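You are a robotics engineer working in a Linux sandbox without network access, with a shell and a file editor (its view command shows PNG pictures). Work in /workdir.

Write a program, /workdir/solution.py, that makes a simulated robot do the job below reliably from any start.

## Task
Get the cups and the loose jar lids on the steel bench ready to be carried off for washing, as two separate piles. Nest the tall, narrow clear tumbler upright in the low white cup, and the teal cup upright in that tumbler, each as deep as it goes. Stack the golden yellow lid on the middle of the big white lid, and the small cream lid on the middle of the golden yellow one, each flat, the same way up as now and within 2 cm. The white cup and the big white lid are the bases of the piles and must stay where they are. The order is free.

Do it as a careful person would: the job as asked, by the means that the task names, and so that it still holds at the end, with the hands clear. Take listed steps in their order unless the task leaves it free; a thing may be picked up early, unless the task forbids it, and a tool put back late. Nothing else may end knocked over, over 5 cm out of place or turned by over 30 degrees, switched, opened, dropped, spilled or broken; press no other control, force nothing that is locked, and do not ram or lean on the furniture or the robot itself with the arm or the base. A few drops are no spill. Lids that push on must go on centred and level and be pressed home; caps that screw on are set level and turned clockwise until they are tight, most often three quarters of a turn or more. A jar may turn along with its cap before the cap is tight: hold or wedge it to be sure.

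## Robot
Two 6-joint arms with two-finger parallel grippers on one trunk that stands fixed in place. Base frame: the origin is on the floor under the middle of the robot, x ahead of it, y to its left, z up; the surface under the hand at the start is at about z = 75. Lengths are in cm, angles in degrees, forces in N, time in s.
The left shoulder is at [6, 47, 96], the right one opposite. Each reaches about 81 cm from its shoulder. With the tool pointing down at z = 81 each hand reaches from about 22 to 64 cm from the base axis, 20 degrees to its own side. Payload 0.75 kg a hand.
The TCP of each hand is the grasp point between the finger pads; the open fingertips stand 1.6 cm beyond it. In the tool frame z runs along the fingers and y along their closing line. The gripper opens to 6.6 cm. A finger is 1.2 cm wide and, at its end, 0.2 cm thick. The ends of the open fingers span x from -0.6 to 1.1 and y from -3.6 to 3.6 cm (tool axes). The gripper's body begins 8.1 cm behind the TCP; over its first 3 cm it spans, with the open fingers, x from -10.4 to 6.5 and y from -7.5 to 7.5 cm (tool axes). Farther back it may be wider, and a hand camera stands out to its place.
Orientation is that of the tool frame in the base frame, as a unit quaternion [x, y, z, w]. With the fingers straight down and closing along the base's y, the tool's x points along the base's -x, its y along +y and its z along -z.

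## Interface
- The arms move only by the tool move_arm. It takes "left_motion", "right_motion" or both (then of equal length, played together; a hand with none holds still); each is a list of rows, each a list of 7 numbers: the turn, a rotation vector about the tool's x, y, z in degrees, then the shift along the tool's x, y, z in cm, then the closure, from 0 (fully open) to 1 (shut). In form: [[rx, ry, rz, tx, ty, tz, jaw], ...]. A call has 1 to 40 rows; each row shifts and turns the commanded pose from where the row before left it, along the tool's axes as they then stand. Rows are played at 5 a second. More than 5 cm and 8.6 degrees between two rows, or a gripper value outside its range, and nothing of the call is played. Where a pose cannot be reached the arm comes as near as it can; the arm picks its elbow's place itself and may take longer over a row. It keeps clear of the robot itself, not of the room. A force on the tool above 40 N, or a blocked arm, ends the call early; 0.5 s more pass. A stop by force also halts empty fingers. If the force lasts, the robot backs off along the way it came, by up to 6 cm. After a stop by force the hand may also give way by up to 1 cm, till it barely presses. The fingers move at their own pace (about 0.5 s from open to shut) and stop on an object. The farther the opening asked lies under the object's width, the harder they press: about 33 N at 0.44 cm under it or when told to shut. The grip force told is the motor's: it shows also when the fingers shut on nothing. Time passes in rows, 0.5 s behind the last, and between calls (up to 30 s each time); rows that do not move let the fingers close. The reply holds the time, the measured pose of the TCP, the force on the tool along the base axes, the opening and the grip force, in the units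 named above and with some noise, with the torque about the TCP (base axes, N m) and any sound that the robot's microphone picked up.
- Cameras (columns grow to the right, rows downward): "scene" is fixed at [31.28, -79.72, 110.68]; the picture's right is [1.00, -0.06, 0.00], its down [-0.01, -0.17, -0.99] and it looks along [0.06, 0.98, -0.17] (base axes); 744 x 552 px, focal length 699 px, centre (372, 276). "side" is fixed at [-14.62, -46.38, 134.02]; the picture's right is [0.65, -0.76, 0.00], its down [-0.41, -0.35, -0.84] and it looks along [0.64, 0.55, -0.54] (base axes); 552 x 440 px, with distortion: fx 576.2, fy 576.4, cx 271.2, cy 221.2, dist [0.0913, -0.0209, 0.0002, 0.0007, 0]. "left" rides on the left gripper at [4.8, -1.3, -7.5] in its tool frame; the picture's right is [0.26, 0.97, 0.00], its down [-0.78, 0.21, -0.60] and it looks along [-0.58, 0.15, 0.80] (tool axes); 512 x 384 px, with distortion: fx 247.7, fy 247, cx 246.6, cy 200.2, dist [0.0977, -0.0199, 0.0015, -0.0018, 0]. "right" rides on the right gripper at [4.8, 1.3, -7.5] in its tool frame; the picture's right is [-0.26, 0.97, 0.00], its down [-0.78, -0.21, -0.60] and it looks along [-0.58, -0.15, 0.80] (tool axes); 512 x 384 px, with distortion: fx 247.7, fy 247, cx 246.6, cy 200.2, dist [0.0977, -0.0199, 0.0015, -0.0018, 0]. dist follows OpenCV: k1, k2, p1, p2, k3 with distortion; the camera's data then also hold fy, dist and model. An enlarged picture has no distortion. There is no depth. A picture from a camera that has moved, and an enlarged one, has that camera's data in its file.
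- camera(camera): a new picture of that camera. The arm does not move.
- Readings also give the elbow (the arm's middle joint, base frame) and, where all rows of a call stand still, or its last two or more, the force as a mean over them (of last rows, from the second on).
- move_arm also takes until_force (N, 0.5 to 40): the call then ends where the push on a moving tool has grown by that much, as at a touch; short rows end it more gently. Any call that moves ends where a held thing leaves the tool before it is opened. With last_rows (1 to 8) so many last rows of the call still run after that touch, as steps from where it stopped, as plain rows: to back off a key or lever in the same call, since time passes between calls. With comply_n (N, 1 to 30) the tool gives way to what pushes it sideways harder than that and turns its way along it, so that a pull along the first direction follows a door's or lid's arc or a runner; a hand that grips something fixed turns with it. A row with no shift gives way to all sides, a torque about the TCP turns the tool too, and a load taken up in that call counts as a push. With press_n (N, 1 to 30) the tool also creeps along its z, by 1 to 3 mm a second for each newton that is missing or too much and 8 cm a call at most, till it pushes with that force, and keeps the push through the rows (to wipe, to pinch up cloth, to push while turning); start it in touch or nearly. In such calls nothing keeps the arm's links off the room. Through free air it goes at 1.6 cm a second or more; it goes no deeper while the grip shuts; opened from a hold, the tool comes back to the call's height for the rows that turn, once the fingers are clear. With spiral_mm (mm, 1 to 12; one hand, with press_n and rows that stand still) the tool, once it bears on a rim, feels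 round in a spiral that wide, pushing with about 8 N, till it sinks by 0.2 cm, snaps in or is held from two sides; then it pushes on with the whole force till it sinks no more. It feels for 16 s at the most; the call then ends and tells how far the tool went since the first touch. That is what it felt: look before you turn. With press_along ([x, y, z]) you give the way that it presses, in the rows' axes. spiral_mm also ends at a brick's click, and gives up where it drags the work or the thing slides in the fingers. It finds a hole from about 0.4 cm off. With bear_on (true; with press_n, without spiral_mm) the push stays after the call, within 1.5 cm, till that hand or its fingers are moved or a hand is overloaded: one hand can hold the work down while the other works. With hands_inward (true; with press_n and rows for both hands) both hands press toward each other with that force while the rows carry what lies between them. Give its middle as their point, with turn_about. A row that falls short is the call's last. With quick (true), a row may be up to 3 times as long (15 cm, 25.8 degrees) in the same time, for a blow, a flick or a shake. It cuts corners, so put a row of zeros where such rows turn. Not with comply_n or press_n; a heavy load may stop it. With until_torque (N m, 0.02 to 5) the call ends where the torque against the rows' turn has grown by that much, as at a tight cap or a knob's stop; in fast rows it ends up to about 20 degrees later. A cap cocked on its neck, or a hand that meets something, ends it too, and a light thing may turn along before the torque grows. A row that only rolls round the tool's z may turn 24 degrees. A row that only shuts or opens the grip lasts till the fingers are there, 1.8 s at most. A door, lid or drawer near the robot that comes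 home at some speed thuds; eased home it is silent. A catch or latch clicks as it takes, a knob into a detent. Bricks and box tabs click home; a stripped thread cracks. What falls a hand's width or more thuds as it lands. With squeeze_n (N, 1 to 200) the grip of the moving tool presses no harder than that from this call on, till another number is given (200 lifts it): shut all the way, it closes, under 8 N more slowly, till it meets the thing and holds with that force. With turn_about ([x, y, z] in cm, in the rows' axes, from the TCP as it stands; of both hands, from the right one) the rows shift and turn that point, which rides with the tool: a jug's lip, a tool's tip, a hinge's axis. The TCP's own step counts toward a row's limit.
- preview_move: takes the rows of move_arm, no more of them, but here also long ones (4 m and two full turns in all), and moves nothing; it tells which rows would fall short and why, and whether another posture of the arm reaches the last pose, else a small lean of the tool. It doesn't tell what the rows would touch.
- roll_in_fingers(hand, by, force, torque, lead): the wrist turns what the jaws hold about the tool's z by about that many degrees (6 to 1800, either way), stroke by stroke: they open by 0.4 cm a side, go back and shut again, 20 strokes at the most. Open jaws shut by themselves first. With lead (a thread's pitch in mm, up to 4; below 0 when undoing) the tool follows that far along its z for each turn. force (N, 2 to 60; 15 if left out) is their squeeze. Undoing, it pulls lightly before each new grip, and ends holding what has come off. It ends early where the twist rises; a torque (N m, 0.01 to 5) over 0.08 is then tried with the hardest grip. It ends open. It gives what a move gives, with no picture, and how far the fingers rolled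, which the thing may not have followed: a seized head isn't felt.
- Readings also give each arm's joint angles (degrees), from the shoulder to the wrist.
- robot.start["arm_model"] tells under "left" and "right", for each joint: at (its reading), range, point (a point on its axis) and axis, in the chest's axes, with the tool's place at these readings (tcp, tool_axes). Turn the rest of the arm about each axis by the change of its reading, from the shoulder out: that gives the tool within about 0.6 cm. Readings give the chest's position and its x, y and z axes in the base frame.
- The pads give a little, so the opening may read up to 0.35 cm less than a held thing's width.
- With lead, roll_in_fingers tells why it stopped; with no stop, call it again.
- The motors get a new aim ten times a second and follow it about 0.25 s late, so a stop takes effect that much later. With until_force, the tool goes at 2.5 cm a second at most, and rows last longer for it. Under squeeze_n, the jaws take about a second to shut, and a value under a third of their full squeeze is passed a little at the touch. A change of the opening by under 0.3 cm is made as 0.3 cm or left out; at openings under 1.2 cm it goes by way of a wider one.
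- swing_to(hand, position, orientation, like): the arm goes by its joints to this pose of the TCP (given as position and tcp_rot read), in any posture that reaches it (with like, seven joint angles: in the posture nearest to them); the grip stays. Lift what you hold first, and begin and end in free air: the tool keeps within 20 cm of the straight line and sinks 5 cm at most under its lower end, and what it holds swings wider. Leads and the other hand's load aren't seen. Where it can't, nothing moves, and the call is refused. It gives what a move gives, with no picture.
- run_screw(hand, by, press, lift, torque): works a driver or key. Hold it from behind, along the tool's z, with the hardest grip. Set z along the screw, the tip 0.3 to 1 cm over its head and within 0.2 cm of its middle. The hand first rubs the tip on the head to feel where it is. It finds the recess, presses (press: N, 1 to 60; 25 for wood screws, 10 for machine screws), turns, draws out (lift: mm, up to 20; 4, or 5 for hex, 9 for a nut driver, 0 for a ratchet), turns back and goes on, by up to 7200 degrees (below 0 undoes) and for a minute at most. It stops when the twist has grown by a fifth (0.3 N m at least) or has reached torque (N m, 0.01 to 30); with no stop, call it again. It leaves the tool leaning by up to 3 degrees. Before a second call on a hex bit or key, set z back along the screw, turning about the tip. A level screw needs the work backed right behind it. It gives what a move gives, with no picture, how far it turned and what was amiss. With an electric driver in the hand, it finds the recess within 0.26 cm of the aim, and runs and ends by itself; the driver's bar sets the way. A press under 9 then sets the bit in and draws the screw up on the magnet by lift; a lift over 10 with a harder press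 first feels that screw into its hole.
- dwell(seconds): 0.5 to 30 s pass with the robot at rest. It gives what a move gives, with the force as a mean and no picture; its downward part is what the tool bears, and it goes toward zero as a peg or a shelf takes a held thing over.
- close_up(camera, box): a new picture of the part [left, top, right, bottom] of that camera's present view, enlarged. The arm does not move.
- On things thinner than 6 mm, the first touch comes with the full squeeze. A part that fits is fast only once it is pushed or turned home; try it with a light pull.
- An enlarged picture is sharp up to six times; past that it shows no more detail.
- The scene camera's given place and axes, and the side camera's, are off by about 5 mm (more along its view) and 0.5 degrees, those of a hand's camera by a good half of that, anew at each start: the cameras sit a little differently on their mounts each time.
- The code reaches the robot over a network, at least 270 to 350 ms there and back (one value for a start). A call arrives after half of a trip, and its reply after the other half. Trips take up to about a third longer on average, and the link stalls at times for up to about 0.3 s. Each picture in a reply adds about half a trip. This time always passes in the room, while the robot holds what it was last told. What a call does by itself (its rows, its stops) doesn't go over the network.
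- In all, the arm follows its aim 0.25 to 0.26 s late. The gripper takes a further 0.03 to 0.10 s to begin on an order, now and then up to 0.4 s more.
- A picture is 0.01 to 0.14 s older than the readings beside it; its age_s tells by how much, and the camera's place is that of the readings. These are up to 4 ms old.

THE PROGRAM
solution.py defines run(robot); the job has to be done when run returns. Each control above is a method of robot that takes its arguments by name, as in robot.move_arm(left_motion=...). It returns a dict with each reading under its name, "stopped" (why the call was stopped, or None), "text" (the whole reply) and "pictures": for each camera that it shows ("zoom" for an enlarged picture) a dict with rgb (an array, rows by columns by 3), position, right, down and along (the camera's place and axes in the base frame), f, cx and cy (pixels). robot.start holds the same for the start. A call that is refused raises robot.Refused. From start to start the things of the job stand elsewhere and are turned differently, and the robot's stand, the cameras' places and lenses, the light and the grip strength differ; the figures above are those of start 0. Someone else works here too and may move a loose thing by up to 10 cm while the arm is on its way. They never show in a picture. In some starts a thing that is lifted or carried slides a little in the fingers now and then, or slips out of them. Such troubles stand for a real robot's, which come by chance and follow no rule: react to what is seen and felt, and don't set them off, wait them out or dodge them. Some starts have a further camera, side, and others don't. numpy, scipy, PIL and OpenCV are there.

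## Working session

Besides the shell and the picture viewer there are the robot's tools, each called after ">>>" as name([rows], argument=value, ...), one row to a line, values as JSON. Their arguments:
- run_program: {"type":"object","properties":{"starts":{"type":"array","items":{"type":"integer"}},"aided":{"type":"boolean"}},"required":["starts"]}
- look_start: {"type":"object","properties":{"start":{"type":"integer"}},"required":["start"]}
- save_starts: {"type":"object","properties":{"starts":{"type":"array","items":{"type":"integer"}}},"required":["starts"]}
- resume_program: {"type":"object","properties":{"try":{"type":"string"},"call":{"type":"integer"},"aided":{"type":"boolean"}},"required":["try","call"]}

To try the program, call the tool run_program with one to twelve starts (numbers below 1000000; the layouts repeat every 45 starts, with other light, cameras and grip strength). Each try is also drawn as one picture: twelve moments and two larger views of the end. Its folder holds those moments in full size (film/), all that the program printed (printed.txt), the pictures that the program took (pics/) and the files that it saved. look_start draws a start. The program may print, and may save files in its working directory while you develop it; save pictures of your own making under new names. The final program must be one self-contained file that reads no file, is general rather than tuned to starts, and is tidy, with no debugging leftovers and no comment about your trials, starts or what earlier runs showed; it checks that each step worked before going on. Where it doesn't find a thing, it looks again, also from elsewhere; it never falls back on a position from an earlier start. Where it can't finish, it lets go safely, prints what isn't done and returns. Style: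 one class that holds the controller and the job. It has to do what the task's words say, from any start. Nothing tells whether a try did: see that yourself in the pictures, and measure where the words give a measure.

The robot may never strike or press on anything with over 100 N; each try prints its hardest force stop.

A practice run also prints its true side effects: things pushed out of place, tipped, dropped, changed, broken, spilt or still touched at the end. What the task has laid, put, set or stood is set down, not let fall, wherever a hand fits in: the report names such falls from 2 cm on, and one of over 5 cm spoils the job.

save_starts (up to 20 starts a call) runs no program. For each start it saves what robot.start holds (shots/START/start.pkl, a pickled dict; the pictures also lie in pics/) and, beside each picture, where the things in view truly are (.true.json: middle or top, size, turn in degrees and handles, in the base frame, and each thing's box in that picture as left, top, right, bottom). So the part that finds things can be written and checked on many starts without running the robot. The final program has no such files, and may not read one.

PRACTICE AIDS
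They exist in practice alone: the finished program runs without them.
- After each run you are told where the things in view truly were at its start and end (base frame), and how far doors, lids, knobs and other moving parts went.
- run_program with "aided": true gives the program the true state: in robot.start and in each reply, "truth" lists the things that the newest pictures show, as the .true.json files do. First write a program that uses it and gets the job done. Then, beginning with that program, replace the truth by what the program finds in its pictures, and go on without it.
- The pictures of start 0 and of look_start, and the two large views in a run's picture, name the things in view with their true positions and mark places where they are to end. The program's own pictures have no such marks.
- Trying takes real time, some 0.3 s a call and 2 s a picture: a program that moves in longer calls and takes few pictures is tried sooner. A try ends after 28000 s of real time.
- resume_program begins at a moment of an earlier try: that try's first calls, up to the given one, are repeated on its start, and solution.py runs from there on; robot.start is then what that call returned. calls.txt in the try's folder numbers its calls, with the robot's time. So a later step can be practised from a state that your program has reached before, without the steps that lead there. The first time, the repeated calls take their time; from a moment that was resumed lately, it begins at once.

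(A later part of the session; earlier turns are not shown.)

```bash
cd /workdir && sleep 3; sed -n 331,680p solution.py
```

```text
        merits = merit(changes, 1.2)
        change = changes[merits.argmax()]
        moved += change
        middle = foot + shape.height * axis / 2 + change[:3]
        axis = turn(change[3:] @ square_to(axis)) @ axis
        foot = middle - shape.height * axis / 2

    # What the picture alone says: how far beyond the result it would put the thing, and how surely.
    scatter = np.linalg.inv(information[merits.argmax()] - 0.99 * prior)
    beyond = scatter @ prior @ moved
    sight = middle - view.eye
    scatter[:3, :3] += (0.03 + 0.001 * norm(sight)) ** 2 * np.eye(3) + np.outer(0.01 * sight, 0.01 * sight)
    scatter[3:, 3:] += np.radians(0.7) ** 2 * np.eye(2)
    return SimpleNamespace(foot=foot, middle=middle, axis=axis, swings=np.cross(square_to(axis), axis), beyond=beyond,
                           shot=view.shot, eye=view.eye, axes=view.axes, support=merits.max(), seen=edges.seen,
                           weights=np.linalg.cholesky(np.linalg.inv(scatter)).T)


def colour_of(view, shape, fit, hidden):
    """A fitted thing's colour against the bench round it: lightness, yellowness, greenness (log ratios)."""
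    middle, vector = outline(shape, fit.foot, fit.axis, view.eye, 36, inner=False)
    pixel = project(view, middle[(norm(vector) > 0) & ~hidden(middle)])
    if len(pixel) < 8:
        return np.zeros(3)
    centre = project(view, fit.middle)
    border = pixel[cv2.convexHull(pixel.astype(np.float32), returnPoints=False)[:, 0]] - centre
    inside = centre + border[:, None] * np.array([0.3, 0.45, 0.6, 0.75] if not shape.wall else [0.7, 0.8, 0.9])[:, None]
    outside = centre + border[:, None] * np.array([1.15, 1.25, 1.35])[:, None]
    usable = in_picture(view, outside[:, -1], 0)
    if usable.sum() < 4:
        return np.zeros(3)
    own, ground = (sample(view.image, spots[usable]).mean(1) + 4 for spots in (inside, outside))
    r, g, b = np.log(own / ground).T
    return np.median([(r + g + b) / 3, (r + g) / 2 - b, g - r], axis=1)


def dark_parts(image):
    """Where the picture shows the black of the grippers."""
    smooth = cv2.blur(image, (3, 3))
    dark = (smooth.max(2) < 60) & (smooth[..., 1] < 1.3 * smooth[..., 0] + 4)
    return cv2.dilate(dark.astype(np.uint8), np.ones((5, 5), np.uint8))


def find_block(views, hues, half, height):
    """The middle of a box of known size and height that best covers a strong colour in the views."""
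    corners = np.array(combinations(*[(-h, h) for h in half])).T
    views = [shrunk(view, 160 / view.image.shape[1]) for view in views]
    masks = []
    for view in views:
        hue, strength, value = cv2.split(cv2.cvtColor(view.image, cv2.COLOR_RGB2HSV))
        coloured = ((hue - hues[0]) % 360 < hues[1] - hues[0]) & (strength > 0.42) & (value > 35)
        masks.append(np.where(coloured, 1.0, np.where(value > 70, -0.15, 0.0)))

    def cover(middle):
        total = 0.0
        for view, mask in zip(views, masks):
            if ((middle + corners - view.eye) @ view.axes[2]).min() > 0:
                inside = np.zeros(mask.shape, np.uint8)
                hull = cv2.convexHull(np.round(16 * project(view, middle + corners)).astype(np.int32))
                total += mask[cv2.fillConvexPoly(inside, hull, 1, shift=4) > 0].sum()
        return total

    best = np.array([60.0, 0.0, height])
    for step, across, along in ((3.0, 6, 20), (0.5, 6, 6)):
        middles = best + step * np.array(combinations(range(-across, across + 1), range(-along, along + 1), 0)).T
        scores = [cover(middle) for middle in middles]
        best = middles[np.argmax(scores)]
    return best if max(scores) > 60 else None


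# -------------------------------------------------------------------- arms

HANDS = ("right", "left")
OPENING = 6.6
TIP = 1.6   # the fingertips beyond the TCP
LINK_TO_TOOL = np.array([[0.0, 0, 1], [0, 1, 0], [-1, 0, 0]])


def tool_axes(heading, tilt):
    """Fingers down, swung forward by `tilt`, facing `heading` (degrees)."""
    return about(2, np.radians(heading)) @ about(1, np.radians(90 - tilt)) @ LINK_TO_TOOL


def forward(arm, q):
    """Tool place and axes, elbow and wrist for joint angles q (radians; may hold many sets)."""
    base = about(2, q[..., 0])
    elbow = arm.shoulder + arm.upper * (base @ about(1, q[..., 1]))[..., 0]
    link = base @ about(1, q[..., 1] + q[..., 2])
    wrist = elbow + arm.fore * link[..., 0]
    axes = link @ about(0, q[..., 3]) @ about(1, q[..., 4]) @ about(0, q[..., 5]) @ LINK_TO_TOOL
    return wrist + arm.tool * axes[..., 2], axes, elbow, wrist


def inverse(arm, place, axes):
    """Joint angles for a tool pose, elbow up; out of reach, the elbow comes out straight."""
    d = place - arm.tool * axes[..., 2] - arm.shoulder
    bend = np.arccos(np.clip((norm(d) ** 2 - arm.upper ** 2 - arm.fore ** 2) / (2 * arm.upper * arm.fore), -1, 1))
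    heading = np.arctan2(d[..., 1], d[..., 0])
    pitch = (-np.arctan2(d[..., 2], norm(d[..., :2]))
             - np.arctan2(arm.fore * np.sin(bend), arm.upper + arm.fore * np.cos(bend)))
    w = transposed(about(2, heading) @ about(1, pitch + bend)) @ axes @ LINK_TO_TOOL.T
    return np.stack([heading, pitch, bend, np.arctan2(w[..., 1, 0], -w[..., 2, 0]),
                     np.arccos(np.clip(w[..., 0, 0], -1, 1)), np.arctan2(w[..., 0, 1], w[..., 0, 2])], -1)


def lag(arm, q, way):
    """How far the soft joints trail their commands at q, by weight and by friction against `way`."""
    _, axes, _, wrist = forward(arm, q)
    reach = norm((wrist + 8 * axes[:, 2] - arm.shoulder)[:2]) / 50
    weight = np.array([0, 0.43 - 1.84 * reach, -0.33, 0, -0.1, 0])
    friction = np.array([0.14, 0.39 + 0.79 * reach, 0.35, 0.15, 0.21, 0.2])
    return np.radians(weight + way * friction)


def resting_command(arm):
    """The commanded pose that would hold an arm where it is."""
    return forward(arm, arm.read + lag(arm, arm.read, 0))[:2]


def read_pose(reply, hand):
    return np.array(reply[hand + "_position"], float), Rotation.from_quat(reply[hand + "_tcp_rot"]).as_matrix()


def make_arm(start, hand):
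    model = start["arm_model"][hand]
    point = np.array(model["point"], float)
    arm = SimpleNamespace(
        hand=hand, side=1 if hand == "left" else -1, shoulder=point[1] + start["chest position"],
        upper=norm(point[3] - point[1]), fore=norm(point[5] - point[3]), tool=norm(model["tcp"] - point[5]),
        trim=np.zeros(3), closure=0.0, width=start[hand + "_width"])
    arm.read = inverse(arm, *read_pose(start, hand))
    arm.command = resting_command(arm)

    # The joints' ranges, less the stretched elbow and the stretched wrist, where control is poor.
    joints = [0, 1, 3, 4, 5, 6]
    zero = (np.radians(model["at"])[joints] - arm.read) * [0, 1, 1, 0, 1, 0]
    arm.low, arm.high = np.radians(model["range"])[joints].T - zero
    arm.low[[2, 4]] = np.radians([16, 8])
    return arm


def make_camera(start, name, arm):
    """A camera's given place and axes (a hand's: in its tool frame) and the errors to be learned.

    Its value holds the errors: six joint offsets, then the camera's shift and turn on its mount.
    """
    view = make_view(start["pictures"][name])
    place, axes = read_pose(start, name) if arm else (np.zeros(3), np.eye(3))
    doubt = np.repeat([np.radians(3), np.radians(3), 0.3, np.radians(0.35)] if arm else
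                      [1e-6, 1e-6, 0.6, np.radians(0.5)], 3)
    view.eye, view.axes = axes.T @ (view.eye - place), view.axes @ axes
    return SimpleNamespace(arm=arm, given=view, value=np.zeros(12), guess=np.zeros(12), doubt=doubt)


def camera_pose(camera, error, reads):
    eye, axes = camera.given.eye + error[..., 6:9], camera.given.axes @ turn(error[..., 9:])
    if not camera.arm:
        return eye, axes
    place, tool = forward(camera.arm, reads[camera.arm.hand] + error[..., :6])[:2]
    return place + apply(tool, eye), axes @ transposed(tool)


def line(start, end, step, degrees):
    """Poses from just after `start` to `end`, evenly along a straight line."""
    swing = Rotation.from_matrix(end[1] @ start[1].T).as_rotvec()
    count = max(1, int(np.ceil(max(norm(end[0] - start[0]) / step, np.degrees(norm(swing)) / degrees))))
    share = np.arange(1, count + 1)[:, None] / count
    return start[0] + share * (end[0] - start[0]), turn(share * swing) @ start[1]


def rows_between(start, end, closure):
    """The rows of move_arm that lead from one commanded pose to the next."""
    rows, (place, axes) = [], start
    for to_place, to_axes in zip(*line(start, end, 4.9, 8.5)):
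        swing = Rotation.from_matrix(axes.T @ to_axes).as_rotvec(degrees=True)
        rows.append([*map(float, swing), *map(float, axes.T @ (to_place - place)), float(closure)])
        place, axes = to_place, to_axes
    return rows


# ------------------------------------------------------------- calibration

STANDING = (20.0, 0.02, 0.1)   # how freely a mark may shift (cm), rise (cm) and tilt (degrees)
LAID = (1.0, 1.0, 4.0)
HELD = (1.0, 1.0, 6.0)
FALLEN = (1.0, 1.0, 10.0)


def make_mark(shape, foot, axis, freedom, arm=None):
    """A thing's foot and axis for as long as it does not move; with an arm, in that tool's frame."""
    doubt = np.array([freedom[0], freedom[0], freedom[1]] + [np.radians(freedom[2])] * 3)
    return SimpleNamespace(shape=shape, arm=arm, freedom=freedom, value=np.r_[foot, axis], guess=np.r_[foot, axis],
                           doubt=doubt, fits=[])


def misses(cameras, marks, values):
    """By how many standard deviations each sighting is missed, for many sets of values at once."""
    errors = {name: values[:, 12 * i:12 * i + 12] for i, name in enumerate(cameras)}
    poses, found = {}, []
    for mark, value in zip(marks, np.split(values[:, 12 * len(cameras):], len(marks), 1)):
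        for fit in mark.fits:
            shot, axis = fit.shot, unit(value[:, 3:])
            middle = value[:, :3] + mark.shape.height / 2 * axis
            if mark.arm:
                place, tool = forward(mark.arm, shot.reads[mark.arm.hand] + errors[mark.arm.hand][:, :6])[:2]
                middle, axis = place + apply(tool, middle), apply(tool, axis)
            if id(shot) not in poses:
                poses[id(shot)] = camera_pose(cameras[shot.camera], errors[shot.camera], shot.reads)
            eye, axes = poses[id(shot)]
            back = fit.axes.T @ axes
            miss = np.c_[fit.eye + apply(back, middle - eye) - fit.middle, apply(back, axis) @ fit.swings.T]
            found.append((miss - fit.beyond) @ fit.weights.T)
    return np.stack(found, 1)


def adjust(cameras, marks):
    """Solve for the cameras' and joints' errors and the marks together; stray sightings count little."""
    unknowns = [*cameras.values(), *marks]
    value, guess, doubt = (np.concatenate([getattr(u, key) for u in unknowns]) for key in ("value", "guess", "doubt"))
    nudges = 1e-5 * np.eye(len(value) + 1, len(value), -1)
    for tolerance in (40, 15, 6, 3, 3):
        miss = misses(cameras, marks, value + nudges)
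        miss = (miss / np.hypot(1, norm(miss[0]) / tolerance)[:, None]).reshape(len(miss), -1)
        slopes = (miss[1:] - miss[0]) / 1e-5 * doubt[:, None]
        pull = slopes @ miss[0] + (value - guess) / doubt
        value -= doubt * np.linalg.solve(slopes @ slopes.T + np.eye(len(value)), pull)
    for unknown, part in zip(unknowns, np.split(value, np.cumsum([len(u.value) for u in unknowns]))):
        unknown.value = part


# ---------------------------------------------------------------- planning

Solid = namedtuple("Solid", "middle half axis")   # a box, or with an axis a cylinder along it
ROOM = 3.0            # clearance beyond which a path is no better (cm)
FINGER_BALLS = 20
PINCH = {TUMBLER: 3.0, TEAL_CUP: 2.3}   # how far the fingers reach over the rim
LID_CLEAR = 0.25      # of the fingertips over a lid's underside
HOVER = {GOLD_LID: 1.5, CREAM_LID: 1.5, TUMBLER: 2.8, TEAL_CUP: 2.8}   # of a load, which may slide, over other things


def appliances(polisher, nozzles):
    """The polisher, the dryer, the wall behind them and the clutter beyond them."""
    parts = [(polisher, (-0.2, -0.8, -0.5), (9.8, 10, 10), None), (polisher, (-0.2, -15.5, 1.5), (7.5, 4.8, 7.5), 1),
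             (polisher, (30.8, 0, 0), (20, 200, 200), None), (polisher, (-10, 46, -0.5), (30, 30, 9), None),
             (polisher, (13, 53, 0), (20, 30, 31), None), (nozzles, (0, 0, 0.5), (6.2, 10, 4), None),
             (nozzles, (7.4, 0, -6.5), (4.5, 15.7, 12.5), None), (nozzles, (-11.1, 0, -19), (15, 14, 1.3), None),
             (nozzles, (0, -50, -19), (35, 30, 15), None)]
    return [Solid(anchor + shift, np.array(half, float), axis) for anchor, shift, half, axis in parts]


def solid_of(shape, foot, axis):
    """An upright cylinder that holds a thing."""
    half, lean = shape.height / 2, norm(axis[:2])
    radius = np.hypot(shape.r_top, half * lean)
    return Solid(foot + half * axis, np.array([radius, radius, half * axis[2] + shape.r_top * lean]), 2)


def distance_to(solids, points):
    nearest = np.full(points.shape[:-1], np.inf)
    for middle, half, axis in solids:
        out = np.abs(points - middle)
        if axis is None:
            out -= half
        else:
            out = np.stack([norm(np.delete(out, axis, -1)) - half[axis - 1], out[..., axis] - half[axis]], -1)
        nearest = np.minimum(nearest, norm(np.maximum(out, 0)) + np.minimum(out.max(-1), 0))
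    return nearest


def arm_balls(arm, q, width):
    """Middles and radii of balls that cover the fingers, the rest of the hand and the forearm."""
    balls = [(x, side * (width / 2 + 0.1 * (TIP - z) + radius), z, radius)
             for z, half, radius in ((1.3, 0.4, 0.3), (0, 0.7, 0.5), (-1.6, 1, 0.85), (-3.2, 1.2, 1.2), (-5, 1.4, 1.5))
             for side in (-1, 1) for x in (-half, half)]
    balls += [(x, y, -8.6, 1.9) for x in (-1.2, 1.2) for y in (-6, -3, 0, 3, 6)]
    balls += [(5, -1.3 * arm.side, -8.2, 1.8), (0, 0, -12, 3.6), (0, 0, -16, 3.6), (-5, 0, -11.5, 2.5),
              (-9.2, -1.6, -10.5, 3), (-9.2, 1.6, -10.5, 3)]
    balls = np.array(balls)
    place, axes, elbow, wrist = forward(arm, q)
    hand = place[..., None, :] + balls[:, :3] @ transposed(axes)
    forearm = wrist[..., None, :] + np.linspace(0, 1, 6)[:, None] * (elbow - wrist)[..., None, :]
    return np.concatenate([hand, forearm], -2), np.r_[balls[:, 3], np.full(6, 3.8)]


def rim_points(shape, foot, axis):
    """Points round a thing's foot, waist and top."""
    share, angle = (v[:, None] for v in combinations((0, 0.5, 1), np.arange(8) * np.pi / 4))
    spokes = np.c_[np.cos(angle), np.sin(angle)] @ square_to(axis)
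    return foot + share * shape.height * axis + (shape.r_foot + share * (shape.r_top - shape.r_foot)) * spokes


def clearance(space, q, width):
    """The room (cm) that the arm has at q; nearness to a joint's limit counts as lack of room."""
    arm = space.arm
    middles, radii = arm_balls(arm, q, width)
    room = (distance_to(space.solids, middles) - radii).min(-1)
    room = np.minimum(room, (middles[..., 2] - radii - BENCH)[..., FINGER_BALLS:].min(-1))
    others, other_radii = space.other_arm
    apart = norm(middles[..., FINGER_BALLS::3, None, :] - others[::3]) - radii[FINGER_BALLS::3, None] - other_radii[::3]
    slack = np.minimum(q - space.offset - arm.low, arm.high - q + space.offset).min(-1)
    return np.minimum(np.minimum(room, apart.min((-1, -2)) - 4), np.degrees(slack) / 3)


def grip_width(shape):
    return shape.wall or 2 * shape.r_top


def grips(arm, shape):
    """Whether the shut fingers stand as far apart as they do on this thing."""
    return arm.closure == 1 and arm.width > 0.08 and abs(arm.width - grip_width(shape)) < 0.7


def lies(axis):
    return axis[2] < 0.7


def grasp_poses(space, shape, foot, axis, rise):
    """Ways to take a thing, lift it by `rise` and turn it upright; the best come first.

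    A cup is pinched by its wall, a lid is gripped across its middle.
    """
    arm, lying = space.arm, lies(axis)
    swerve, tilt, side = combinations(np.arange(-180, 180, 7.5) if lying else np.arange(-90, 91, 15.0),
                                      np.arange(-60, 61, 5.0) if lying else np.arange(0, 51, 5.0),
                                      (-1, 1) if shape.wall else 0)
    heading, own = bearing(foot - arm.shoulder) + swerve, turn_between(UP, axis)
    _, closing, pointing = (own[2] @ tool_axes(heading, tilt)).T
    usable = (np.abs(closing) < 0.2) & (pointing < -0.35)   # the fingers close level and come from above
    heading, swerve, tilt, side = heading[usable], swerve[usable], tilt[usable], side[usable]
    slope, level, righted = np.radians(tilt)[:, None], tool_axes(heading, 0 * tilt), tool_axes(heading, tilt)
    if shape.wall:
        tip = ((shape.height - PINCH[shape] * np.cos(slope)) * UP + side[:, None] * (shape.r_top - 0.3) * level[..., 1]
               - 0.6 * PINCH[shape] * np.sin(slope) * level[..., 0])
    else:
        tip = (LID_CLEAR + 0.6 * np.sin(slope)) * UP - 0.3 * np.tan(slope) * level[..., 0]
    place, axes = foot + (tip - TIP * righted[..., 2]) @ own.T, own @ righted
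    poses = [(place, axes), (place + 3 * axis, axes), (look_place(place, axes), axes)]
    poses += [(place + rise * UP, turn_between(UP, unit(share * axis + (1 - share) * UP)) @ righted)
              for share in (np.linspace(0, 1, 5) if lying else [0])]
    room = np.min([clearance(space, inverse(arm, *pose), OPENING) for pose in poses], 0)
    room = np.minimum(room, ROOM)
    cost = 0.03 * np.abs(tilt) + 0.004 * np.abs(swerve)
    stand_off = (1.3 + PINCH.get(shape, shape.height)) * axis
    return [SimpleNamespace(arm=arm, place=place[i], axes=axes[i], stand_off=stand_off, room=room[i], cost=cost[i],
                            lifted=(place[i] + rise * UP, righted[i])) for i in np.argsort(cost - room)[:25]]


def waist_grasps(space, foot, axis):
    """The tool poses with room that grip a lying cup across its narrow end, the steepest first."""
    heading, tilt, roll = combinations(bearing(axis) + np.array([0, 180]), np.arange(-45, 46, 15), range(-24, 25, 12))
```

```bash
cd /workdir && cp solution.py old/final_d.py && python3 -m pyflakes solution.py 2>/dev/null; grep -n "dbg\|self.say\|open(\|pickle" solution.py; python3 -c "
import ast;ast.parse(open('solution.py').read())"; awk 'length>120' solution.py | wc -l
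```

```text
0
```

>>> run_program(starts=[587,591,596,601,604,608,612,614])

```text
start 587: the program ran to its end; ended at 296 s after 162 calls; force stops 0; side effects: none; picture: runs/039_start587/film.png
truly, at the start (base frame, cm): tooth glass middle [47.8, -20.5, 80.3], turned -179.0 degrees; weighing cup middle [32.7, -18.3, 78.0], turned 70.0 degrees; rinsing cup middle [60.6, -21.2, 79.3], turned -69.0 degrees; day cream lid middle [49.0, -5.0, 75.6], turned 90.0 degrees; night cream lid middle [37.0, -3.0, 75.6], turned 90.0 degrees; eye balm lid middle [45.0, 5.0, 75.6], turned 90.0 degrees; shoe polisher switch middle [53.5, 18.0, 85.0], slid to 0.0 (shut 0.0, open 2.2); polishing brush middle [63.0, -0.7, 87.0], turned to -0.0 degrees (shut 0.0, open 360.0); shoe polisher middle [63.0, 14.0, 85.0], turned -90.0 degrees
truly, at the end (base frame, cm): tooth glass middle [32.6, -18.4, 80.7], turned 177.0 degrees; weighing cup middle [32.7, -18.3, 78.0], turned 70.0 degrees; rinsing cup middle [32.6, -18.4, 83.0], turned -78.0 degrees; day cream lid middle [36.9, -3.0, 76.9], turned 89.0 degrees; night cream lid middle [37.0, -3.0, 75.6], turned 90.0 degrees; eye balm lid middle [36.9, -2.9, 78.2], turned 75.0 degrees; shoe polisher switch middle [53.5, 18.0, 85.0], slid to 0.0 (shut 0.0, open 2.2); left ankle boot middle [37.0, 47.0, 84.3], turned 90.0 degrees; shoe polisher middle [63.0, 14.0, 85.0], turned -90.0 degrees; shoe dryer middle [53.5, -47.0, 87.5], turned -90.0 degrees
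truly, parts that move: shoe polisher switch slides from 0 (shut) to 22 (open) mm: 0 at the start, 0 to 0 on the way, 0 at the end; polishing brush turns from 0 (shut) to 360 (open) degrees: -0 at the start, -0 to -0 on the way, -0 at the end; dehumidifier switch slides from 0 (shut) to 20 (open) mm: 0 at the start, 0 to 0 on the way, 0 at the end; shoe dryer start button slides from 0 (shut) to 3 (open) mm: -0 at the start, -0 to -0 on the way, -0 at the end

start 591: the program ran to its end; ended at 297 s after 159 calls; force stops 0; side effects: none; picture: runs/039_start591/film.png
truly, at the start (base frame, cm): tooth glass middle [51.2, -21.8, 80.3], turned 35.0 degrees; weighing cup middle [33.8, -16.2, 78.0], turned -5.0 degrees; rinsing cup middle [47.6, -12.4, 79.3], turned -1.0 degrees; day cream lid middle [44.0, 0.0, 75.6], turned 90.0 degrees; night cream lid middle [32.0, 2.0, 75.6], turned 90.0 degrees; eye balm lid middle [40.0, 10.0, 75.6], turned 90.0 degrees; shoe dryer middle [48.5, -42.0, 87.5], turned -90.0 degrees; shoe polisher switch middle [48.5, 23.0, 85.0], slid to 0.0 (shut 0.0, open 2.2); polishing brush middle [58.0, 4.3, 87.0], turned to -0.0 degrees (shut 0.0, open 360.0); shoe dryer start button middle [59.7, -52.0, 89.0], slid to -0.0 (shut 0.0, open 0.3); shoe polisher middle [58.0, 19.0, 85.0], turned -90.0 degrees
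truly, at the end (base frame, cm): tooth glass middle [33.7, -16.2, 80.7], turned 38.0 degrees; weighing cup middle [33.8, -16.2, 78.0], turned -5.0 degrees; rinsing cup middle [33.7, -16.2, 82.9], turned 3.0 degrees; day cream lid middle [31.9, 2.0, 76.9], turned 89.0 degrees; night cream lid middle [32.0, 2.0, 75.6], turned 90.0 degrees; eye balm lid middle [31.8, 2.0, 78.2], turned 90.0 degrees; shoe polisher switch middle [48.5, 23.0, 85.0], slid to 0.0 (shut 0.0, open 2.2); shoe polisher middle [58.0, 19.0, 85.0], turned -90.0 degrees; left ankle boot middle [32.0, 52.0, 84.3], turned 90.0 degrees; shoe dryer middle [48.5, -42.0, 87.5], turned -90.0 degrees; polishing brush middle [58.0, 4.3, 87.0], turned to -0.0 degrees (shut 0.0, open 360.0)
truly, parts that move: shoe polisher switch slides from 0 (shut) to 22 (open) mm: 0 at the start, 0 to 0 on the way, 0 at the end; polishing brush turns from 0 (shut) to 360 (open) degrees: -0 at the start, -0 to -0 on the way, -0 at the end; shoe dryer start button slides from 0 (shut) to 3 (open) mm: -0 at the start, -0 to -0 on the way, -0 at the end; dehumidifier switch slides from 0 (shut) to 20 (open) mm: 0 at the start, 0 to 0 on the way, 0 at the end

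start 596: the program ran to its end; ended at 337 s after 200 calls; force stops 0; side effects: none; picture: runs/039_start596/film.png
truly, at the start (base frame, cm): tooth glass middle [58.9, -26.6, 80.3], turned 56.0 degrees; weighing cup middle [34.5, -22.7, 78.0], turned 2.0 degrees; rinsing cup middle [61.2, -10.0, 79.3], turned 57.0 degrees; day cream lid middle [49.0, -5.0, 75.6], turned 90.0 degrees; night cream lid middle [37.0, -3.0, 75.6], turned 90.0 degrees; eye balm lid middle [45.0, 5.0, 75.6], turned 90.0 degrees; shoe polisher switch middle [53.5, 18.0, 85.0], slid to 0.0 (shut 0.0, open 2.2); polishing brush middle [63.0, -0.7, 87.0], turned to -0.0 degrees (shut 0.0, open 360.0); shoe polisher middle [63.0, 14.0, 85.0], turned -90.0 degrees
truly, at the end (base frame, cm): tooth glass middle [34.2, -22.5, 80.7], turned 58.0 degrees; weighing cup middle [34.5, -22.7, 78.0], turned 2.0 degrees; rinsing cup middle [34.2, -22.5, 82.9], turned 95.0 degrees; day cream lid middle [36.9, -3.0, 76.9], turned 90.0 degrees; night cream lid middle [37.0, -3.0, 75.6], turned 90.0 degrees; eye balm lid middle [36.9, -3.0, 78.2], turned 89.0 degrees; shoe polisher switch middle [53.5, 18.0, 85.0], slid to 0.0 (shut 0.0, open 2.2); left ankle boot middle [37.0, 47.0, 84.3], turned 90.0 degrees; shoe polisher middle [63.0, 14.0, 85.0], turned -90.0 degrees; dehumidifier switch middle [56.5, 50.0, 108.0], slid to 0.0 (shut 0.0, open 2.0); shoe dryer middle [53.5, -47.0, 87.5], turned -90.0 degrees; polishing brush middle [63.0, -0.7, 87.0], turned to -0.0 degrees (shut 0.0, open 360.0)
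truly, parts that move: shoe polisher switch slides from 0 (shut) to 22 (open) mm: 0 at the start, 0 to 0 on the way, 0 at the end; polishing brush turns from 0 (shut) to 360 (open) degrees: -0 at the start, -0 to -0 on the way, -0 at the end; dehumidifier switch slides from 0 (shut) to 20 (open) mm: 0 at the start, 0 to 0 on the way, 0 at the end; shoe dryer start button slides from 0 (shut) to 3 (open) mm: -0 at the start, -0 to -0 on the way, -0 at the end

start 601: the program ran to its end; ended at 318 s after 183 calls; force stops 0; side effects: none; picture: runs/039_start601/film.png
truly, at the start (base frame, cm): tooth glass middle [51.0, -25.1, 80.3], turned 70.0 degrees; weighing cup middle [30.1, -20.3, 78.0], turned -115.0 degrees; rinsing cup middle [62.3, -19.9, 79.3], turned 84.0 degrees; day cream lid middle [49.0, -5.0, 75.6], turned 90.0 degrees; night cream lid middle [37.0, -3.0, 75.6], turned 90.0 degrees; eye balm lid middle [45.0, 5.0, 75.6], turned 90.0 degrees; shoe dryer middle [53.5, -47.0, 87.5], turned -90.0 degrees; shoe polisher switch middle [53.5, 18.0, 85.0], slid to 0.0 (shut 0.0, open 2.2); polishing brush middle [63.0, -0.7, 87.0], turned to -0.0 degrees (shut 0.0, open 360.0); shoe polisher middle [63.0, 14.0, 85.0], turned -90.0 degrees
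truly, at the end (base frame, cm): tooth glass middle [30.2, -20.4, 80.7], turned 63.0 degrees; weighing cup middle [30.1, -20.3, 78.0], turned -115.0 degrees; rinsing cup middle [30.2, -20.4, 83.0], turned 94.0 degrees; day cream lid middle [36.8, -3.1, 76.9], turned 90.0 degrees; night cream lid middle [37.0, -3.0, 75.6], turned 90.0 degrees; eye balm lid middle [36.6, -3.1, 78.2], turned 90.0 degrees; shoe polisher switch middle [53.5, 18.0, 85.0], slid to 0.0 (shut 0.0, open 2.2); left ankle boot middle [37.0, 47.0, 84.3], turned 90.0 degrees; shoe polisher middle [63.0, 14.0, 85.0], turned -90.0 degrees; dehumidifier switch middle [56.5, 50.0, 108.0], slid to 0.0 (shut 0.0, open 2.0); shoe dryer middle [53.5, -47.0, 87.5], turned -90.0 degrees; polishing brush middle [63.0, -0.7, 87.0], turned to -0.0 degrees (shut 0.0, open 360.0)
truly, parts that move: shoe polisher switch slides from 0 (shut) to 22 (open) mm: 0 at the start, 0 to 0 on the way, 0 at the end; polishing brush turns from 0 (shut) to 360 (open) degrees: -0 at the start, -0 to -0 on the way, -0 at the end; dehumidifier switch slides from 0 (shut) to 20 (open) mm: 0 at the start, 0 to 0 on the way, 0 at the end; shoe dryer start button slides from 0 (shut) to 3 (open) mm: -0 at the start, -0 to -0 on the way, -0 at the end
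Setback: the teal cup is not seen where it should be.

start 604: the program ran to its end; ended at 326 s after 185 calls; force stops 0; side effects: none; picture: runs/039_start604/film.png
truly, at the start (base frame, cm): tooth glass middle [59.1, -22.6, 80.3], turned 8.0 degrees; weighing cup middle [45.2, -13.1, 78.0], turned -112.0 degrees; rinsing cup middle [57.9, -5.5, 79.3], turned 136.0 degrees; day cream lid middle [49.0, 0.0, 75.6], turned 90.0 degrees; night cream lid middle [37.0, 2.0, 75.6], turned 90.0 degrees; eye balm lid middle [45.0, 10.0, 75.6], turned 90.0 degrees; shoe polisher switch middle [53.5, 23.0, 85.0], slid to 0.0 (shut 0.0, open 2.2); polishing brush middle [63.0, 4.3, 87.0], turned to -0.0 degrees (shut 0.0, open 360.0); shoe polisher middle [63.0, 19.0, 85.0], turned -90.0 degrees
truly, at the end (base frame, cm): tooth glass middle [45.2, -13.0, 80.7], turned 7.0 degrees; weighing cup middle [45.2, -13.1, 78.0], turned -112.0 degrees; rinsing cup middle [45.2, -13.0, 83.1], turned 110.0 degrees; day cream lid middle [36.8, 2.1, 76.9], turned 90.0 degrees; night cream lid middle [37.0, 2.0, 75.6], turned 90.0 degrees; eye balm lid middle [36.7, 2.2, 78.2], turned 90.0 degrees; shoe polisher switch middle [53.5, 23.0, 85.0], slid to 0.0 (shut 0.0, open 2.2); left ankle boot middle [37.0, 52.0, 84.3], turned 90.0 degrees; shoe polisher middle [63.0, 19.0, 85.0], turned -90.0 degrees; dehumidifier switch middle [56.4, 55.0, 108.0], slid to 0.0 (shut 0.0, open 2.0); shoe dryer middle [53.5, -42.0, 87.5], turned -90.0 degrees; shoe dryer start button middle [64.7, -52.0, 89.0], slid to -0.0 (shut 0.0, open 0.3); polishing brush middle [63.0, 4.3, 87.0], turned to -0.0 degrees (shut 0.0, open 360.0)
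truly, parts that move: shoe polisher switch slides from 0 (shut) to 22 (open) mm: 0 at the start, 0 to 0 on the way, 0 at the end; polishing brush turns from 0 (shut) to 360 (open) degrees: -0 at the start, -0 to -0 on the way, -0 at the end; dehumidifier switch slides from 0 (shut) to 20 (open) mm: 0 at the start, 0 to 0 on the way, 0 at the end; shoe dryer start button slides from 0 (shut) to 3 (open) mm: -0 at the start, -0 to -0 on the way, -0 at the end
Setback: the teal cup is not seen where it should be.

start 608: the program ran to its end; ended at 339 s after 187 calls; force stops 0; side effects: none; picture: runs/039_start608/film.png
truly, at the start (base frame, cm): tooth glass middle [53.9, -16.8, 80.3], turned -24.0 degrees; weighing cup middle [32.5, -8.8, 78.0], turned -99.0 degrees; rinsing cup middle [52.5, -2.5, 79.3], turned -88.0 degrees; day cream lid middle [49.0, 5.0, 75.6], turned 90.0 degrees; night cream lid middle [37.0, 7.0, 75.6], turned 90.0 degrees; eye balm lid middle [45.0, 15.0, 75.6], turned 90.0 degrees; shoe polisher switch middle [53.5, 28.0, 85.0], slid to 0.0 (shut 0.0, open 2.2); polishing brush middle [63.0, 9.3, 87.0], turned to -0.0 degrees (shut 0.0, open 360.0); shoe polisher middle [63.0, 24.0, 85.0], turned -90.0 degrees
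truly, at the end (base frame, cm): tooth glass middle [32.2, -9.0, 80.7], turned -26.0 degrees; weighing cup middle [32.5, -8.8, 78.0], turned -98.0 degrees; rinsing cup middle [32.2, -9.0, 83.0], turned -103.0 degrees; day cream lid middle [37.0, 7.0, 76.9], turned 106.0 degrees; night cream lid middle [37.0, 7.0, 75.6], turned 90.0 degrees; eye balm lid middle [36.9, 7.1, 78.2], turned 75.0 degrees; shoe polisher switch middle [53.5, 28.0, 85.0], slid to 0.0 (shut 0.0, open 2.2); left ankle boot middle [37.0, 57.0, 84.3], turned 90.0 degrees; shoe polisher middle [63.0, 24.0, 85.0], turned -90.0 degrees; shoe dryer middle [53.5, -37.0, 87.5], turned -90.0 degrees; shoe dryer start button middle [64.7, -47.0, 89.0], slid to -0.0 (shut 0.0, open 0.3); polishing brush middle [63.0, 9.3, 87.0], turned to -0.0 degrees (shut 0.0, open 360.0)
truly, parts that move: shoe polisher switch slides from 0 (shut) to 22 (open) mm: 0 at the start, 0 to 0 on the way, 0 at the end; polishing brush turns from 0 (shut) to 360 (open) degrees: -0 at the start, -0 to -0 on the way, -0 at the end; shoe dryer start button slides from 0 (shut) to 3 (open) mm: -0 at the start, -0 to -0 on the way, -0 at the end

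start 612: the program ran to its end; ended at 289 s after 162 calls; force stops 0; side effects: none; picture: runs/039_start612/film.png
truly, at the start (base frame, cm): tooth glass middle [47.0, -21.4, 80.3], turned 135.0 degrees; weighing cup middle [31.9, -11.7, 78.0], turned -148.0 degrees; rinsing cup middle [45.9, -10.9, 79.3], turned -31.0 degrees; day cream lid middle [49.0, 0.0, 75.6], turned 90.0 degrees; night cream lid middle [37.0, 2.0, 75.6], turned 90.0 degrees; eye balm lid middle [45.0, 10.0, 75.6], turned 90.0 degrees; shoe polisher switch middle [53.5, 23.0, 85.0], slid to 0.0 (shut 0.0, open 2.2); polishing brush middle [63.0, 4.3, 87.0], turned to -0.0 degrees (shut 0.0, open 360.0); shoe polisher middle [63.0, 19.0, 85.0], turned -90.0 degrees
truly, at the end (base frame, cm): tooth glass middle [31.8, -11.9, 80.7], turned 140.0 degrees; weighing cup middle [31.9, -11.7, 78.0], turned -148.0 degrees; rinsing cup middle [31.8, -11.8, 83.1], turned -35.0 degrees; day cream lid middle [37.0, 2.0, 76.9], turned 91.0 degrees; night cream lid middle [37.0, 2.0, 75.6], turned 90.0 degrees; eye balm lid middle [36.9, 2.0, 78.2], turned 60.0 degrees; shoe polisher switch middle [53.5, 23.0, 85.0], slid to 0.0 (shut 0.0, open 2.2); left ankle boot middle [37.0, 52.0, 84.3], turned 90.0 degrees; dehumidifier switch middle [56.5, 55.0, 108.0], slid to 0.0 (shut 0.0, open 2.0); shoe polisher middle [63.0, 19.0, 85.0], turned -90.0 degrees; shoe dryer middle [53.5, -42.0, 87.5], turned -90.0 degrees; shoe dryer start button middle [64.7, -52.0, 89.0], slid to -0.0 (shut 0.0, open 0.3)
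truly, parts that move: shoe polisher switch slides from 0 (shut) to 22 (open) mm: 0 at the start, 0 to 0 on the way, 0 at the end; polishing brush turns from 0 (shut) to 360 (open) degrees: -0 at the start, -0 to -0 on the way, -0 at the end; dehumidifier switch slides from 0 (shut) to 20 (open) mm: 0 at the start, 0 to 0 on the way, 0 at the end; shoe dryer start button slides from 0 (shut) to 3 (open) mm: -0 at the start, -0 to -0 on the way, -0 at the end

start 614: the program ran to its end; ended at 286 s after 162 calls; force stops 0; side effects: none; picture: runs/039_start614/film.png
truly, at the start (base frame, cm): tooth glass middle [40.3, -22.2, 80.3], turned 160.0 degrees; weighing cup middle [45.6, -11.3, 78.0], turned -78.0 degrees; rinsing cup middle [58.3, -10.7, 79.3], turned -131.0 degrees; day cream lid middle [49.0, 0.0, 75.6], turned 90.0 degrees; night cream lid middle [37.0, 2.0, 75.6], turned 90.0 degrees; eye balm lid middle [45.0, 10.0, 75.6], turned 90.0 degrees; shoe polisher switch middle [53.5, 23.0, 85.0], slid to 0.0 (shut 0.0, open 2.2); polishing brush middle [63.0, 4.3, 87.0], turned to -0.0 degrees (shut 0.0, open 360.0); shoe polisher middle [63.0, 19.0, 85.0], turned -90.0 degrees
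truly, at the end (base frame, cm): tooth glass middle [45.6, -11.2, 80.7], turned 164.0 degrees; weighing cup middle [45.6, -11.3, 78.0], turned -78.0 degrees; rinsing cup middle [45.6, -11.2, 83.0], turned -129.0 degrees; day cream lid middle [36.8, 2.1, 76.9], turned 90.0 degrees; night cream lid middle [37.0, 2.0, 75.6], turned 90.0 degrees; eye balm lid middle [36.7, 2.2, 78.2], turned 74.0 degrees; shoe polisher switch middle [53.5, 23.0, 85.0], slid to 0.0 (shut 0.0, open 2.2); left ankle boot middle [37.0, 52.0, 84.3], turned 90.0 degrees; dehumidifier switch middle [56.5, 55.0, 108.0], slid to 0.0 (shut 0.0, open 2.0); shoe polisher middle [63.0, 19.0, 85.0], turned -90.0 degrees; shoe dryer middle [53.5, -42.0, 87.5], turned -90.0 degrees
truly, parts that move: shoe polisher switch slides from 0 (shut) to 22 (open) mm: 0 at the start, 0 to 0 on the way, 0 at the end; polishing brush turns from 0 (shut) to 360 (open) degrees: -0 at the start, -0 to -0 on the way, -0 at the end; dehumidifier switch slides from 0 (shut) to 20 (open) mm: 0 at the start, 0 to 0 on the way, 0 at the end; shoe dryer start button slides from 0 (shut) to 3 (open) mm: -0 at the start, -0 to -0 on the way, -0 at the end
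```

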